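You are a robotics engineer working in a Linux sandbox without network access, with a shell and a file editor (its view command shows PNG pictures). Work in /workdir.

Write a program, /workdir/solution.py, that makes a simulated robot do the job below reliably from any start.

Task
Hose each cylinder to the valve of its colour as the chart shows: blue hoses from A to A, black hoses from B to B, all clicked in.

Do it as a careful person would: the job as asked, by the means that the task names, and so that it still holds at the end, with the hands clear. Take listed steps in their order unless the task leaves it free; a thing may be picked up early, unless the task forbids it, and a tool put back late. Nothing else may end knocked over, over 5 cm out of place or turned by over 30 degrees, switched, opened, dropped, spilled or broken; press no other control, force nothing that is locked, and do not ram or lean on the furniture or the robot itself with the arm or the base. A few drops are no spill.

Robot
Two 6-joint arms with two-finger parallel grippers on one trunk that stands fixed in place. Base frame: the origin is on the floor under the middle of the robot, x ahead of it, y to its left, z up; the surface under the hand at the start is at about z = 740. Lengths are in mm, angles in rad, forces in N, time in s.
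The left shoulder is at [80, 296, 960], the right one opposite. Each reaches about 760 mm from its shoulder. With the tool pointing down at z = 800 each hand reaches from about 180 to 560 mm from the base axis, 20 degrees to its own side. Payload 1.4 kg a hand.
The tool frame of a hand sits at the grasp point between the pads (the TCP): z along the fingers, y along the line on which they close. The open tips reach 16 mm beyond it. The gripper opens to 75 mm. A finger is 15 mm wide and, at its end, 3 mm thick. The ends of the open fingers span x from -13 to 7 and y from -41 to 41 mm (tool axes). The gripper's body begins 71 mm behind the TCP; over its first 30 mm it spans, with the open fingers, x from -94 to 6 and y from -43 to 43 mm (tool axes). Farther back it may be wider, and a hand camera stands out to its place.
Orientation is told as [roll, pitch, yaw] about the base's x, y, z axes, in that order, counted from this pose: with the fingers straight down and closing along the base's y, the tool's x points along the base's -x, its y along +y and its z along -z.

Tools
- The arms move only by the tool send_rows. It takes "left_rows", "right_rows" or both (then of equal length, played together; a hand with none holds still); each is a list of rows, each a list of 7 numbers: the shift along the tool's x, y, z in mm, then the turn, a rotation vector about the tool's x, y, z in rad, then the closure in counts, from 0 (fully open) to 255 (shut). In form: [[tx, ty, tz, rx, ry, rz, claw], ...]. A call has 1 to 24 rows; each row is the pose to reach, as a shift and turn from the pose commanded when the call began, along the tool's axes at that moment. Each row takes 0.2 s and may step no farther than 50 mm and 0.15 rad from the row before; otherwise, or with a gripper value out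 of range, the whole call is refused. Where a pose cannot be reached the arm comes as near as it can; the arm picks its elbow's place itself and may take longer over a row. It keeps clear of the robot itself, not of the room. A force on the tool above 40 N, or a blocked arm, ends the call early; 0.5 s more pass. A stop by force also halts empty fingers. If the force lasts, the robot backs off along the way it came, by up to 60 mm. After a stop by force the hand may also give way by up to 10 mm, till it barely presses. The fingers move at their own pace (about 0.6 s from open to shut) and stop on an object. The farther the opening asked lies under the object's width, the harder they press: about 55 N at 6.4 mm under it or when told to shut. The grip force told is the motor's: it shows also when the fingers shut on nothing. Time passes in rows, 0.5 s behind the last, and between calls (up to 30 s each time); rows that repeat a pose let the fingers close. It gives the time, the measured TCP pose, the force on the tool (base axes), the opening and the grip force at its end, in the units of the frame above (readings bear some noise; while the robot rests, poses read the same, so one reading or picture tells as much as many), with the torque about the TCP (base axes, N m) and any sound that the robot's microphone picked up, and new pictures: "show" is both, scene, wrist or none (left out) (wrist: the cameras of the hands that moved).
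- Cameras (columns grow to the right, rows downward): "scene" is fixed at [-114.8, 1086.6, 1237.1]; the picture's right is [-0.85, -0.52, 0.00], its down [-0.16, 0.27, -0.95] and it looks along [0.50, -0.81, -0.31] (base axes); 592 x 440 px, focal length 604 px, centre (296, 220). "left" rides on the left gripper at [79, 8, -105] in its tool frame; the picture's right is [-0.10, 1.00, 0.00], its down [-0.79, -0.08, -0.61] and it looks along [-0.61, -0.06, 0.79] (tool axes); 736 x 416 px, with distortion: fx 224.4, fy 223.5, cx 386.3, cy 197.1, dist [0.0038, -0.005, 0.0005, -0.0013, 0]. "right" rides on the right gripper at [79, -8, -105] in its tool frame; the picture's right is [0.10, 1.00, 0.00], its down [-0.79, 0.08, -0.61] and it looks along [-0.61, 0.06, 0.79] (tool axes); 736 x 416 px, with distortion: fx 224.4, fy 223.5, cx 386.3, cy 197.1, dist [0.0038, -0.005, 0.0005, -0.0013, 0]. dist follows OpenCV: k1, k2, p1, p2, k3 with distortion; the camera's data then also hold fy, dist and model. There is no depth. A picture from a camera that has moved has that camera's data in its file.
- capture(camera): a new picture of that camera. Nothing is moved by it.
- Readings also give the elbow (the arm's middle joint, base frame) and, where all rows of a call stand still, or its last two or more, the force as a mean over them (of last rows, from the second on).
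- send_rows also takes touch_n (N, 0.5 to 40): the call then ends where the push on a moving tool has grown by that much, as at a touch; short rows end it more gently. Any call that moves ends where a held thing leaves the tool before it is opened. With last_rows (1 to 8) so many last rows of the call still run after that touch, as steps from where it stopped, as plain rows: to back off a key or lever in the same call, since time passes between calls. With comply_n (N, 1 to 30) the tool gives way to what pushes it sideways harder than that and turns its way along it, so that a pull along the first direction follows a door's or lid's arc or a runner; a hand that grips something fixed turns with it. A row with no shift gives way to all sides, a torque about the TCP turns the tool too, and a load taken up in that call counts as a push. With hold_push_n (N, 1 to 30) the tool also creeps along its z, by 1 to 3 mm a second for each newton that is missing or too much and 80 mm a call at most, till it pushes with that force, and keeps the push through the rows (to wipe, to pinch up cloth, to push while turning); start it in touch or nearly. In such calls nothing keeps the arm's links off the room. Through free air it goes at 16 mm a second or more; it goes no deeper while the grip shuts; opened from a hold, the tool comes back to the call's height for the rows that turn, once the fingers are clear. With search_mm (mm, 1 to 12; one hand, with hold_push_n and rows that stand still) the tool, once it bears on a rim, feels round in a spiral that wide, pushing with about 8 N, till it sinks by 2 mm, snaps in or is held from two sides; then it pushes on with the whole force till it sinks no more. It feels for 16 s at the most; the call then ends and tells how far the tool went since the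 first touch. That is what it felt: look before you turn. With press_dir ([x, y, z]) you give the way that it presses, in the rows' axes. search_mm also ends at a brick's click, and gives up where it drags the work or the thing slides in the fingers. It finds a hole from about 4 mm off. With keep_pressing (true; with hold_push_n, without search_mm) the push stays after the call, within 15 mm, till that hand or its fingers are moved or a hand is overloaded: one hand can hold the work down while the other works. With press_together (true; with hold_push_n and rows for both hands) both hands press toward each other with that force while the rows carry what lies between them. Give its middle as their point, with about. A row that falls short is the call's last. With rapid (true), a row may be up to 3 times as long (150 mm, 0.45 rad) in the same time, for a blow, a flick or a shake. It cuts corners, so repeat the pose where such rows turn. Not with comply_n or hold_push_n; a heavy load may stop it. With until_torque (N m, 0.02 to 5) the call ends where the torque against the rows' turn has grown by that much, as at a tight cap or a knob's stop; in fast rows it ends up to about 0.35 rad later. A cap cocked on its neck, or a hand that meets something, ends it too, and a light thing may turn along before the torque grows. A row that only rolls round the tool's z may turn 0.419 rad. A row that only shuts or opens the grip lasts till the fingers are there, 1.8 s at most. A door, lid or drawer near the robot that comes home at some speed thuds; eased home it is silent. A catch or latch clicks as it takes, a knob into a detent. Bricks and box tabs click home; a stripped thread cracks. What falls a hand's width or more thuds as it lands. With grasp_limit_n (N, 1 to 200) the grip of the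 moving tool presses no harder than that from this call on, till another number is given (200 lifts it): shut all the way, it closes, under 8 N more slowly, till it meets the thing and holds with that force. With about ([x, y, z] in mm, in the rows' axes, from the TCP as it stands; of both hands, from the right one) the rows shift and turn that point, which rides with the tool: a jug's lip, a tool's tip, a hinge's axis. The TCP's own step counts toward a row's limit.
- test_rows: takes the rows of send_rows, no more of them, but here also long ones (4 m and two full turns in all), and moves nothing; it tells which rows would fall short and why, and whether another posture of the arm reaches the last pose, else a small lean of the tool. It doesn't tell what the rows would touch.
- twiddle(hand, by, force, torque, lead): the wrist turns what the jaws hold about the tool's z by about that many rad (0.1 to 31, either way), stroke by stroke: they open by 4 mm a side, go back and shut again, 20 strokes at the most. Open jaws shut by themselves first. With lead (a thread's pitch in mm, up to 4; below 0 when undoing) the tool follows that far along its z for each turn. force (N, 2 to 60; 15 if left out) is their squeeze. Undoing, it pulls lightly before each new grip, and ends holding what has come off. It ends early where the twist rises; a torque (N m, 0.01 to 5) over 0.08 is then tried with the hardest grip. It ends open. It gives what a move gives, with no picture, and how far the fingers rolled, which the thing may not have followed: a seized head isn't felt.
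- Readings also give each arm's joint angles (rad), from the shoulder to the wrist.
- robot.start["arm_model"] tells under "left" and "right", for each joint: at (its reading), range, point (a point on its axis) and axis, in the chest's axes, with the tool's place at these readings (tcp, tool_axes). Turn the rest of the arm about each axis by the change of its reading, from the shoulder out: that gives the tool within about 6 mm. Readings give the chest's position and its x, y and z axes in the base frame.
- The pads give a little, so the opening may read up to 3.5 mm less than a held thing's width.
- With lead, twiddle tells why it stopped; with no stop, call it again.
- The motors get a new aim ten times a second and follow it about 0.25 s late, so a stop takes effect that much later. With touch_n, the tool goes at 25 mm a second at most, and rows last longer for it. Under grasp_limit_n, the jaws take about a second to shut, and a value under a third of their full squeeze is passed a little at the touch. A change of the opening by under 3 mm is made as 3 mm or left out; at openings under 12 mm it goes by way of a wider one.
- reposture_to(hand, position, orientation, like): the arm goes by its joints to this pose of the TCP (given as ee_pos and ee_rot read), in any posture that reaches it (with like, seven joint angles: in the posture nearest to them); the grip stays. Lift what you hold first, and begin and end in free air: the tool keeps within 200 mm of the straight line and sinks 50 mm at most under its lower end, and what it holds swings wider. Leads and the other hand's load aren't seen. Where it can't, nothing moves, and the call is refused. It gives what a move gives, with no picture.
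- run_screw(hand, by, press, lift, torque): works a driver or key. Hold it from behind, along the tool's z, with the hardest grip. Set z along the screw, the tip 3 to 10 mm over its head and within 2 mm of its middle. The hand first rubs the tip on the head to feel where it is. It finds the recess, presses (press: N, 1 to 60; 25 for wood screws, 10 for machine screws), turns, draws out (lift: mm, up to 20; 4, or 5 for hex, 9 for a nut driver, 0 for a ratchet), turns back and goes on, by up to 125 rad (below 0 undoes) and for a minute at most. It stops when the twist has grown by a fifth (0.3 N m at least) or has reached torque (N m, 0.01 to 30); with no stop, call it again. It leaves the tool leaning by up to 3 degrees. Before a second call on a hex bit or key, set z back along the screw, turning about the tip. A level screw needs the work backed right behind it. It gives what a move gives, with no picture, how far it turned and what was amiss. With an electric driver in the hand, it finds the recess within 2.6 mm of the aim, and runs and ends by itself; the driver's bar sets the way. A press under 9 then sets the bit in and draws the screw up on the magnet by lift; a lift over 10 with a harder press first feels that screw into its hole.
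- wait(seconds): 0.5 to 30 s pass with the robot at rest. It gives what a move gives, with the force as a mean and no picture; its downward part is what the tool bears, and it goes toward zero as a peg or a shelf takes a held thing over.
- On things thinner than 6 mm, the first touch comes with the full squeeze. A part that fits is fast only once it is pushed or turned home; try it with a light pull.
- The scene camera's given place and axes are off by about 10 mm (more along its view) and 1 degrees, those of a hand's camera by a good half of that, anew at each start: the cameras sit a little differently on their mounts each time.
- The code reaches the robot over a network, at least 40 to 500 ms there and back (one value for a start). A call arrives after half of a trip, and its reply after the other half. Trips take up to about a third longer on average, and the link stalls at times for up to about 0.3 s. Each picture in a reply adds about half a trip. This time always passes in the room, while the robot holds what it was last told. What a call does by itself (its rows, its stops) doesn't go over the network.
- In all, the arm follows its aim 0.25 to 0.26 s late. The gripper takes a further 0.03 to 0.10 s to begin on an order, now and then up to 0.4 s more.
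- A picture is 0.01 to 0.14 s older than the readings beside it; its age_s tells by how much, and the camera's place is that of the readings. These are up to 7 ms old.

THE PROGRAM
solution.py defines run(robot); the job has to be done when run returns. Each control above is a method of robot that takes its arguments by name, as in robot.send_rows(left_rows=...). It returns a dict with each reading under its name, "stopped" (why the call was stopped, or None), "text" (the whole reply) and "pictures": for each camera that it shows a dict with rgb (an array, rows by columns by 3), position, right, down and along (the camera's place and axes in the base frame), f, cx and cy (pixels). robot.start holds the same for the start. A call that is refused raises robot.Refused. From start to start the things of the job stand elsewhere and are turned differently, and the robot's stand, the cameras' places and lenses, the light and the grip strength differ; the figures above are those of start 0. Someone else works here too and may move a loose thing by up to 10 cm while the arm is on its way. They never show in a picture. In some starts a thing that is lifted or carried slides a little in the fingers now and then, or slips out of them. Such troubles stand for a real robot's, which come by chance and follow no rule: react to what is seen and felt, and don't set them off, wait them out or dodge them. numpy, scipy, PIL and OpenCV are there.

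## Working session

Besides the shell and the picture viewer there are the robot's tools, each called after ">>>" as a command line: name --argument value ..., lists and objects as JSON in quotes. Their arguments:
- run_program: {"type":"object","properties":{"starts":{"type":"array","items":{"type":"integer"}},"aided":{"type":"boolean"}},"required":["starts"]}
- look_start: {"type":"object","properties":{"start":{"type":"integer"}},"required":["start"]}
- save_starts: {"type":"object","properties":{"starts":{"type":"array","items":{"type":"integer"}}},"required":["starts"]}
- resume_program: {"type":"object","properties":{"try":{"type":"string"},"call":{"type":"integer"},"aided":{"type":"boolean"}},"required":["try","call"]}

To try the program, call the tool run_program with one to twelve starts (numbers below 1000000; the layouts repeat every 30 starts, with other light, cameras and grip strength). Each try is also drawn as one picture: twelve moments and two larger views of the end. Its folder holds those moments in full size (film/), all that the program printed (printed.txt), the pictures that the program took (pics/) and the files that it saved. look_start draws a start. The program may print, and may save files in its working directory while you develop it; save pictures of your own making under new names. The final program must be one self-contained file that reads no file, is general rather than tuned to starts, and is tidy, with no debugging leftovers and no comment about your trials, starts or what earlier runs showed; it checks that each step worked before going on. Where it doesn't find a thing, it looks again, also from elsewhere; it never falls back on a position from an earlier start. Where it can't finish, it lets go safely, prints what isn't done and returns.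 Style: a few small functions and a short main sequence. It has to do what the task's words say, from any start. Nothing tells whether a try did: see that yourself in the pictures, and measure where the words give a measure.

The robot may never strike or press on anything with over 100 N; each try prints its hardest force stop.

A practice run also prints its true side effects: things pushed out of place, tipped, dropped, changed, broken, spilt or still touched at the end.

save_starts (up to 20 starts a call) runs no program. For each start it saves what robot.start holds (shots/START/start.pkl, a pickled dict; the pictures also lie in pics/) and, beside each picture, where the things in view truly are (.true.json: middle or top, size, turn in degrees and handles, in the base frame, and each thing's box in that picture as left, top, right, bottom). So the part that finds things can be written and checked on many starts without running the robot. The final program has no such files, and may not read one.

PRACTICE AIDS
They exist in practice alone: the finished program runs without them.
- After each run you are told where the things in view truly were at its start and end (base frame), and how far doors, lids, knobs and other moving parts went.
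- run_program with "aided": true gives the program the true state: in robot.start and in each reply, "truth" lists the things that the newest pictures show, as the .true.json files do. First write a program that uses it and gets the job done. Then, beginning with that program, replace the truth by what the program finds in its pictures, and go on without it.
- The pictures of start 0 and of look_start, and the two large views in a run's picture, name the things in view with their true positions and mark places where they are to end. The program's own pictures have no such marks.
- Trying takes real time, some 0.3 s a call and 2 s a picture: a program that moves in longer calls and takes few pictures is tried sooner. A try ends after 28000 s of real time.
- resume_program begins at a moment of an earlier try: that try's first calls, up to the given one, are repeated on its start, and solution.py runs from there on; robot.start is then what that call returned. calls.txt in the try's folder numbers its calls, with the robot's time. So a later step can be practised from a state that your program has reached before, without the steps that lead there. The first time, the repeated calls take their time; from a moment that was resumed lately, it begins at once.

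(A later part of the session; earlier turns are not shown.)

View /workdir/v/end0.png

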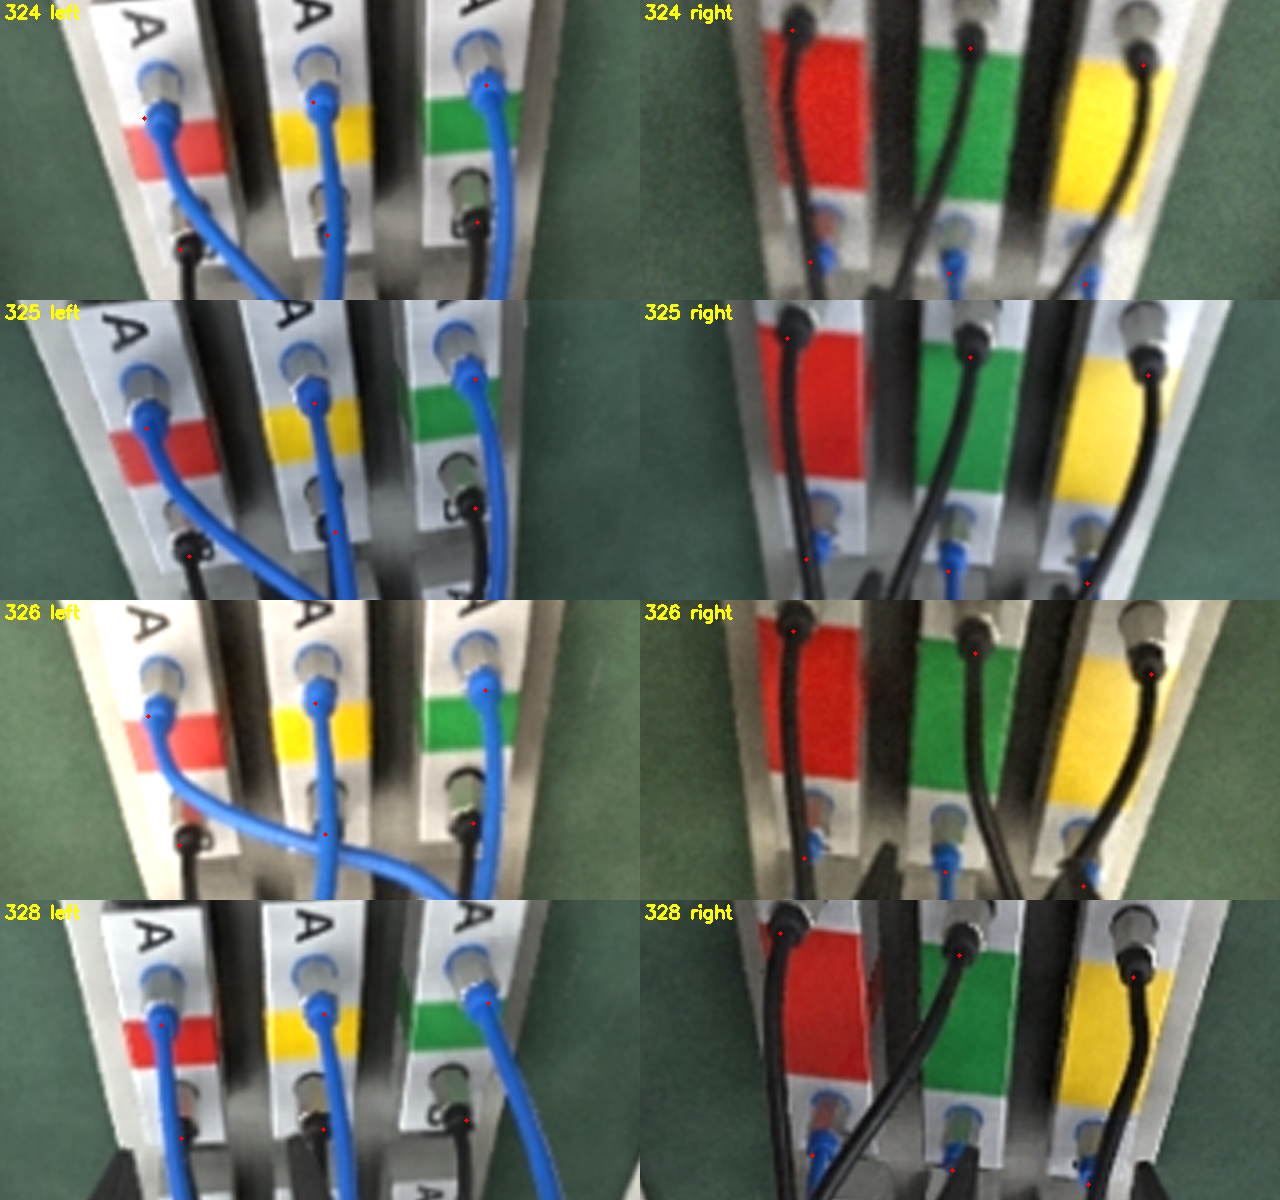

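View /workdir/v/end1.png

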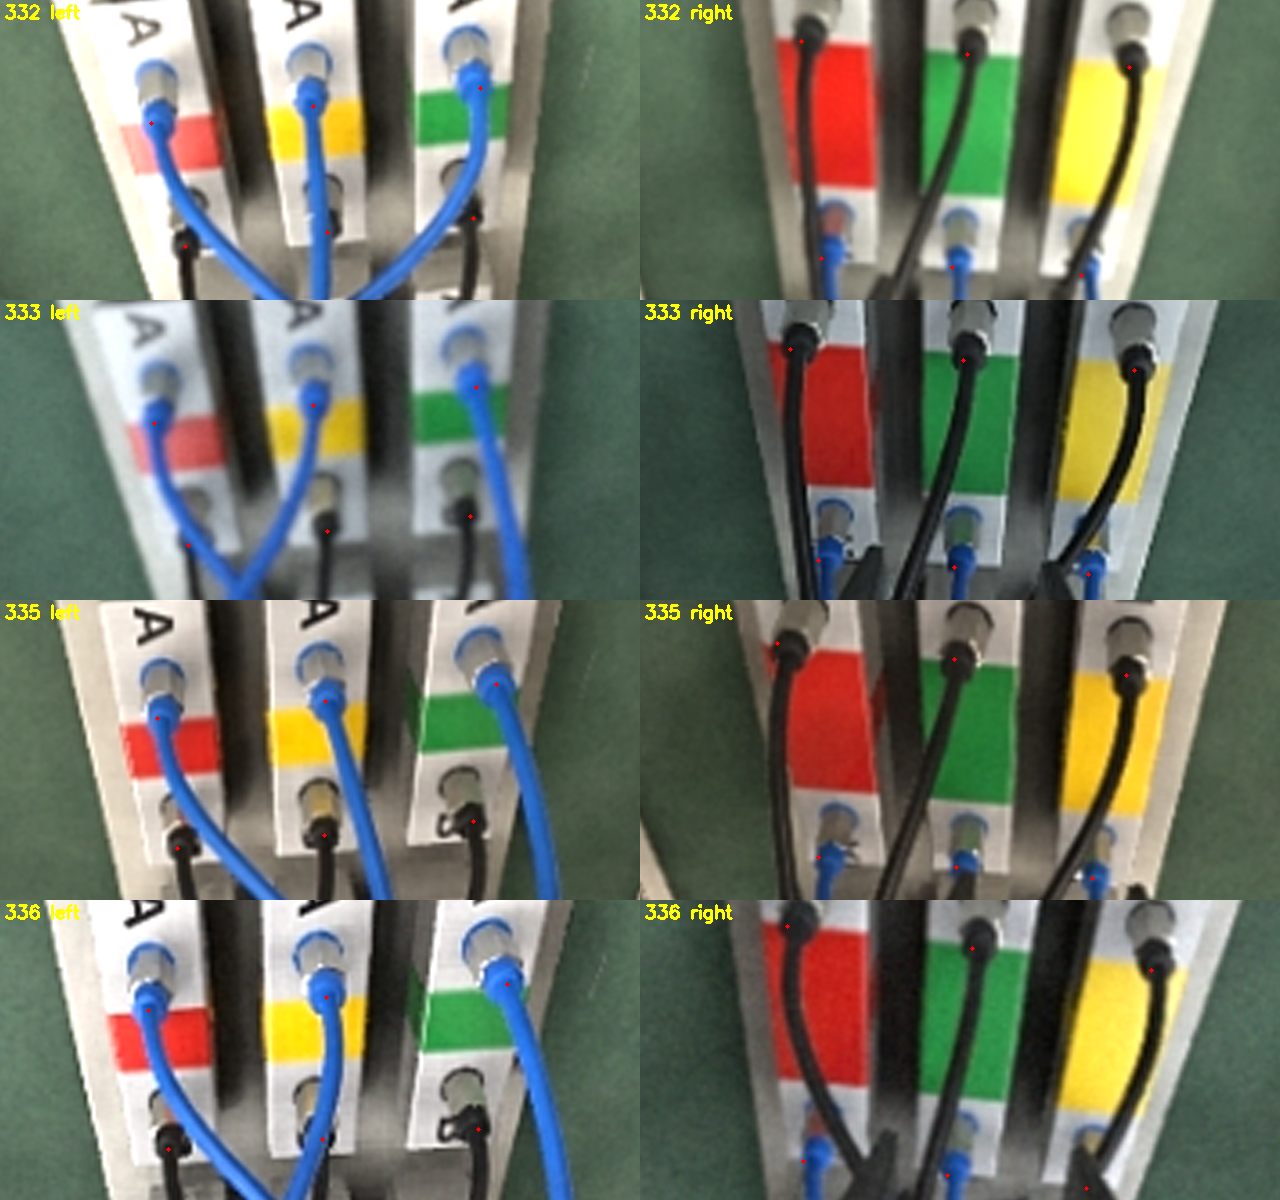

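View /workdir/v/end2.png

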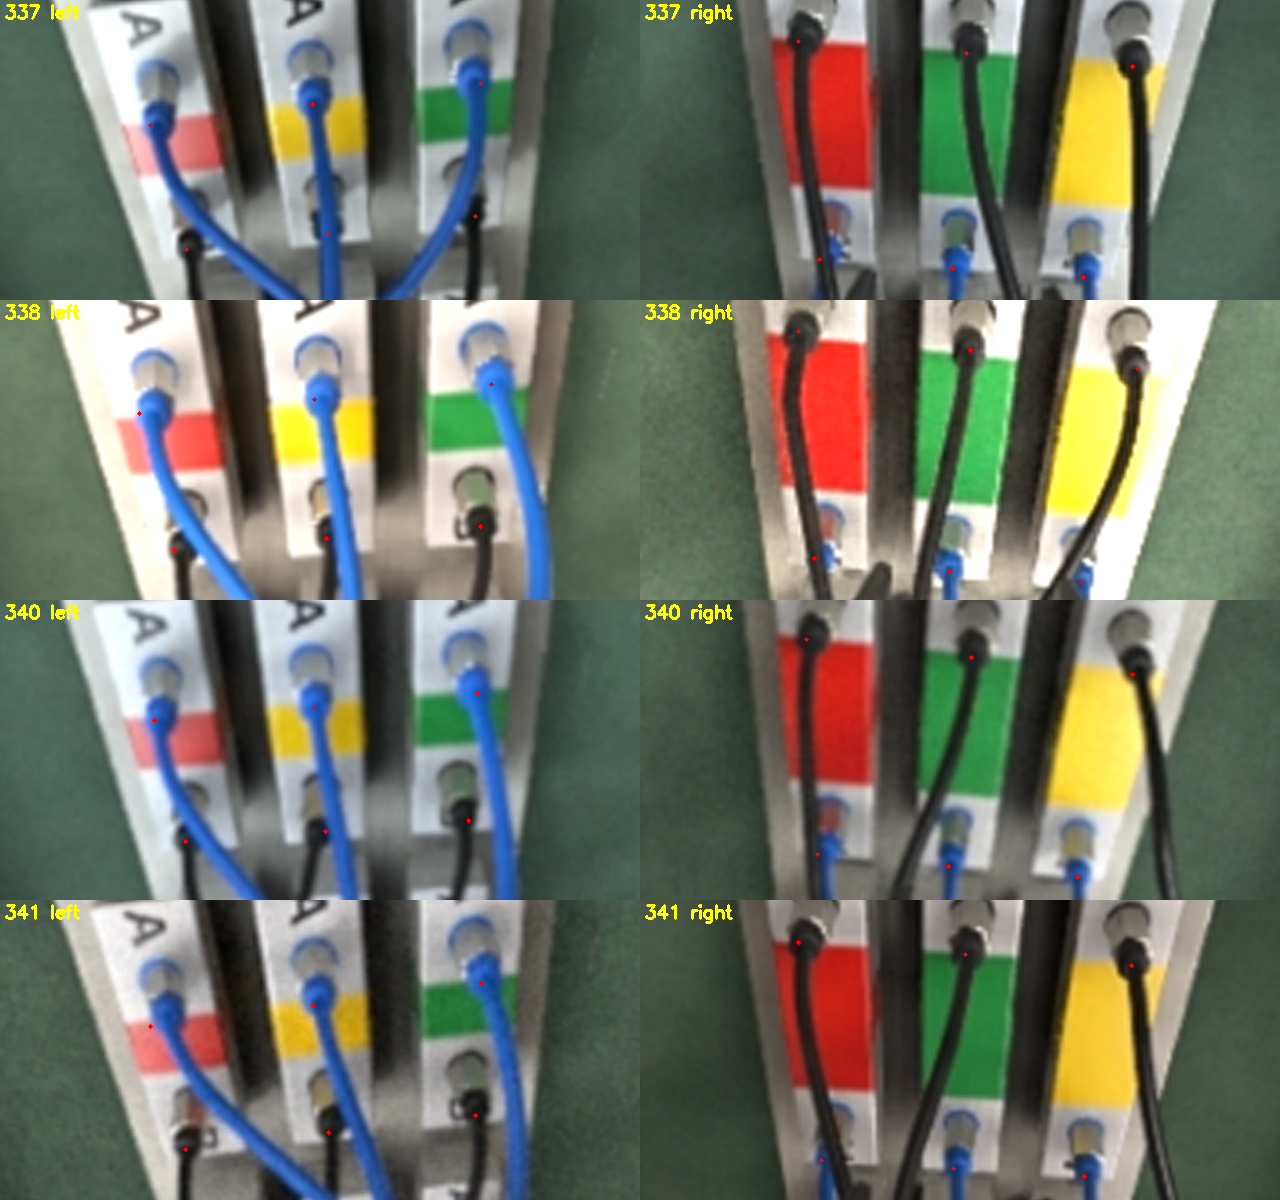

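```bash
cd /workdir/runs; ls | tail -5; ls 067* | head -30; d=$(ls -d 067*/*341* 067*341* 2>/dev/null | head -1); echo $d; ls $d; cat $d/printed.txt | tail -40
```

```text
067_start336
067_start337
067_start338
067_start340
067_start341
067_start324:
calls.txt
film
film.png
pics
printed.txt
solution.py

067_start325:
calls.txt
film
film.png
pics
printed.txt
solution.py

067_start326:
calls.txt
film
film.png
pics
printed.txt
solution.py

067_start328:
calls.txt
film
film.png
pics
printed.txt
067_start341
calls.txt
film
film.png
pics
printed.txt
solution.py
```

```bash
cd /workdir/runs/067_start341; wc -l calls.txt printed.txt; head -c 600 calls.txt; echo; grep -i -c click calls.txt; grep -i -n click calls.txt | cut -c1-260 | head -30; cat printed.txt | head; grep -n -i "click" /workdir/solution.py
```

```text
  976 calls.txt
    0 printed.txt
  976 total
1 2.6 s send_rows
2 5.5 s send_rows
3 8.6 s send_rows
4 8.7 s capture
5 12.8 s send_rows
6 12.9 s capture
7 15.7 s send_rows
8 15.8 s capture
9 18.7 s send_rows
10 18.8 s capture
11 21.9 s send_rows
12 22.1 s capture
13 27.9 s send_rows
14 28.1 s capture
15 30.4 s send_rows
16 30.6 s capture
17 32.7 s send_rows
18 32.8 s capture
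19 35.6 s send_rows
20 35.7 s capture
21 39.5 s send_rows
22 42.5 s send_rows
23 42.7 s capture
24 46.5 s send_rows
25 46.6 s capture
26 49.6 s send_rows
27 49.7 s capture
28 52.5 s send_rows
29 52.6 s capture
30 55.8 s send_rows
31 55.9 s capture
32 58.1 s send_rows
3
0
5:takes that one, and both feel their plugs into the ports and push until they click.
1139:        self.lead, self.swing, self.landed, self.clicked = np.zeros(6), 0.0, 0.0, False
1164:        self.clicked = (self.clicked or "snap" in text) and not re.search(r"\bpop\b", text)
1260:        """Pushes till it clicks; the plug latches only when quite upright, so the tilt follows the way that it sinks."""
1262:        while len(depths) < 5 and not self.clicked and (len(depths) < 2 or max(depths.values()) > 4):
1273:        return self.clicked
1276:        """Tells whether the seated plug clicked in, at once or after being lifted out and seated anew."""
1290:            if self.clicked:
1370:    """Clicks the plugs in one after the other; tells the end at which that fails, if any.
1388:    """Brings both held plugs to their ports and clicks them in; failing that, one hand has the hose in front again."""
```

```bash
cd /workdir; sed -n 1158,1168p solution.py; sed -n 1258,1300p solution.py; sed -n 1368,1495p solution.py
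```

```text
    def aims(self, tilt, offset, force=(0, 0, 0)):
        return self.arm.aims(self.pose(tilt, offset), self.arm.grip.plug, self.frame[:3, :3] @ force) + self.lead

    def play(self, aims):
        drive({self.arm: list(frames(self.arm.base, np.array(aims))[-1])}, pressing=True)
        text = self.arm.reply["text"]
        self.clicked = (self.clicked or "snap" in text) and not re.search(r"\bpop\b", text)

    def ease(self, goal, rows=3, shake=0):
        """Goes to these aims, and shakes the joints there with so many strokes."""
        start = joints(self.arm.base, self.arm.command)

    def snap(self):
        """Pushes till it clicks; the plug latches only when quite upright, so the tilt follows the way that it sinks."""
        depths, step, seat = {}, 0, self.tip
        while len(depths) < 5 and not self.clicked and (len(depths) < 2 or max(depths.values()) > 4):
            tilt = self.upright + 0.055 * step
            if depths or self.brace.any():
                self.retilt(tilt)
            self.pulse(tilt, min(25 + len(depths), 28))
            depths[step] = self.sunk
            if norm((self.tip - seat)[:2]) > 6 or self.sunk > 15:  # it has jumped out, or slid in the fingers
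                break
            low, high = min(depths), max(depths)
            step = low - 1 if low > -3 and (depths[low] + 0.5 * low >= depths[high] + 0.5 * high or high > 1) else high + 1
        self.upright = np.clip(self.upright + 0.03 * max(depths, key=depths.get, default=0), -0.05, 0.09)
        return self.clicked

    def push_home(self):
        """Tells whether the seated plug clicked in, at once or after being lifted out and seated anew."""
        if not self.snap():
            self.lift()
            if not (self.find_hole() and self.snap()):
                return False
        self.unload()
        return True

    def unload(self):
        self.ease(self.aims(self.arm.grip.slant - np.arccos(-self.arm.tool[2, 2]), self.tip + 3 * UP))

    def lift(self):
        self.unload()
        for pull in range(6, 22, 2):
            if self.clicked:
                self.play([self.aims(self.upright, self.tip, pull * UP)])
        self.swing = 0.0
        self.ease(self.aims(0.1, self.tip * [1, 1, 0] + 16 * UP), 3, 2)


def bending(poses, points, sinking):
    """How sharply a hose has to give way to the gripper in each row of poses, whichever way it does so best."""
    c = apply(inv(poses), points)[..., None, :]
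    low, high = c - GRIPPER[:, 0] + 4, GRIPPER[:, 1] + 4 - c
    hit = row, step, point, _ = np.nonzero((np.minimum(low, high) > 0).all(-1))

def failing_end(ends):
    """Clicks the plugs in one after the other; tells the end at which that fails, if any.

    The second waits nearer to the first where the hose would else be strained enough to turn that in the fingers."""
    strain = norm(PORTS[ends[0].port] - PORTS[ends[1].port]) - 195
    try:
        if strain > 0:
            ends[0].brace[0] = -2.5
            ends[1].ease(ends[1].aims(ends[1].tilt, ends[1].descent + [5, 0, 16] + strain * np.array([1.8, 0, 1])))
        return next((end for end in ends if not (end.find_hole() and end.push_home())), None)
    except Mishap:
        return min(ends, key=lambda end: bool(end.arm.grip))


def carry(arms, poses, step=25):
    drive({arm: arm.line(T, step=step, angle=0.08) for arm, T in zip(arms, poses)})


def plug_in(plate, hose, stances):
    """Brings both held plugs to their ports and clicks them in; failing that, one hand has the hose in front again."""
    ends = [Plugging(arm, plate, port, *stance) for arm, port, stance in zip(plate.arms, hose, stances)]
    height = 170 if plate.hoses else 50
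    front = [shift(0, end.arm.sign * 15, 0) @ raised(end.arm.tool, plate.place[2] + height + 20) for end in ends]
    carry(plate.arms, front)
    carry(plate.arms, [end.pose(0, end.descent + height * UP) for end in ends])
    for arm in plate.arms:
        arm.grip.check(arm, arm.view())
    carry(plate.arms, [end.pose(end.tilt, end.descent + [5, 0, 16]) for end in ends], 20)
    failed = failing_end(sorted(ends, key=lambda end: -end.arm.grip.give))
    if not failed:
        plate.hoses.append(hose)
    for end in ends:
        if failed and end.arm.grip:
            end.lift()
        else:
            end.arm.grip = None
            end.arm.open(28)
    for end in sorted(ends[::1 if PORT_IS_A[hose[0]] else -1], key=lambda end: bool(end.arm.grip)):
        withdraw(end.arm, plate, np.sign(end.descent[1]))
    if failed:
        carry(plate.arms, [raised(T, plate.place[2] + 210) for T in front])
        let_go(failed.arm)
        raise Mishap("a plug did not go into its port")


# ---------------------------------------------------------------- the job

def attempt(step, *arguments):
    """Runs a step that may fail; tells the mishap, if there was one."""
    try:
        step(*arguments)
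    except Mishap as mishap:
        print("Mishap:", mishap)
        return mishap
    return None


def rise(arm, plate):
    """Lifts a hand clear of the hoses; it keeps a plug that it holds well, and nothing else."""
    if not arm.grip and arm.claw > 200:
        arm.open(25)
    z = plate.place[2] + (250 if arm.grip and arm.tool[0, 3] > plate.place[0] - 80 else 170)
    if arm.tool[2, 3] < z - 30:
        arm.move(arm.near(raised(arm.tool, z), plate.solid, 0), step=25)


def regrip(holder, plate, colour, misses):
    """Gets the free plug into the other hand; where that keeps failing, the hose is laid down to be picked anew."""
    park(holder.other, plate)
    if misses > 3:
        return put_down(holder, plate)
    take(holder.other, plate, colour, *stand(holder, plate))


def connect(plate, hose, stances):
    """Fits one hose, going on from whatever the hands hold after a mishap."""
    colour, tried, misses, searches = colour_of(hose), [], 0, 0
    for _ in range(30):
        holders = [arm for arm in plate.arms if arm.grip]
        misses = misses + 1 if len(holders) == 1 else 0
        if len(holders) == 2:
            mishap = attempt(plug_in, plate, hose, stances)
        elif holders:
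            mishap = attempt(regrip, holders[0], plate, colour, misses)
        else:
            mishap = attempt(fetch, plate, colour, tried)
        for arm in plate.arms if mishap else ():
            attempt(rise, arm, plate)
        searches += isinstance(mishap, NoHose)
        if hose in plate.hoses or searches > 1:
            return
    for arm in plate.arms:
        if arm.grip and (arm.other.grip or attempt(put_down, arm, plate)):
            attempt(let_go, arm)


def colour_of(hose):
    return "blue" if PORT_IS_A[hose[0]] else "black"


def open_ports(plate):
    """The ports that a last look from both sides shows empty."""
    empty = set()
    for arm in plate.arms:
        attempt(park, arm.other, plate)
        T = aim(apply(plate.T, [0, arm.sign * 150, 200]), -arm.sign * np.pi / 2, 0.2)
        attempt(lambda: arm.travel(arm.near(T, plate.boxes), plate.boxes))
        view = arm.view()
        empty.update(trace_ports(view, inv(plate.T) @ view.T, 6.0)[0])
    return empty


def run(robot):
    try:
        plate = learn_plate(make_arms(robot))
        steps = plan(plate, plate.wanted())
    except Mishap as mishap:
        print("Not done: no hose is fitted, as", mishap)
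        return
    for hose, stances in steps:
        connect(plate, hose, stances)
    empty = open_ports(plate)
    for arm in plate.arms:
        attempt(park, arm, plate)
    for hose, _ in steps:
        if hose not in plate.hoses or empty.intersection(hose):
            print("Not done: the", colour_of(hose), "hose of the", ("near", "middle", "far")[hose[0] // 4], "valve")
```

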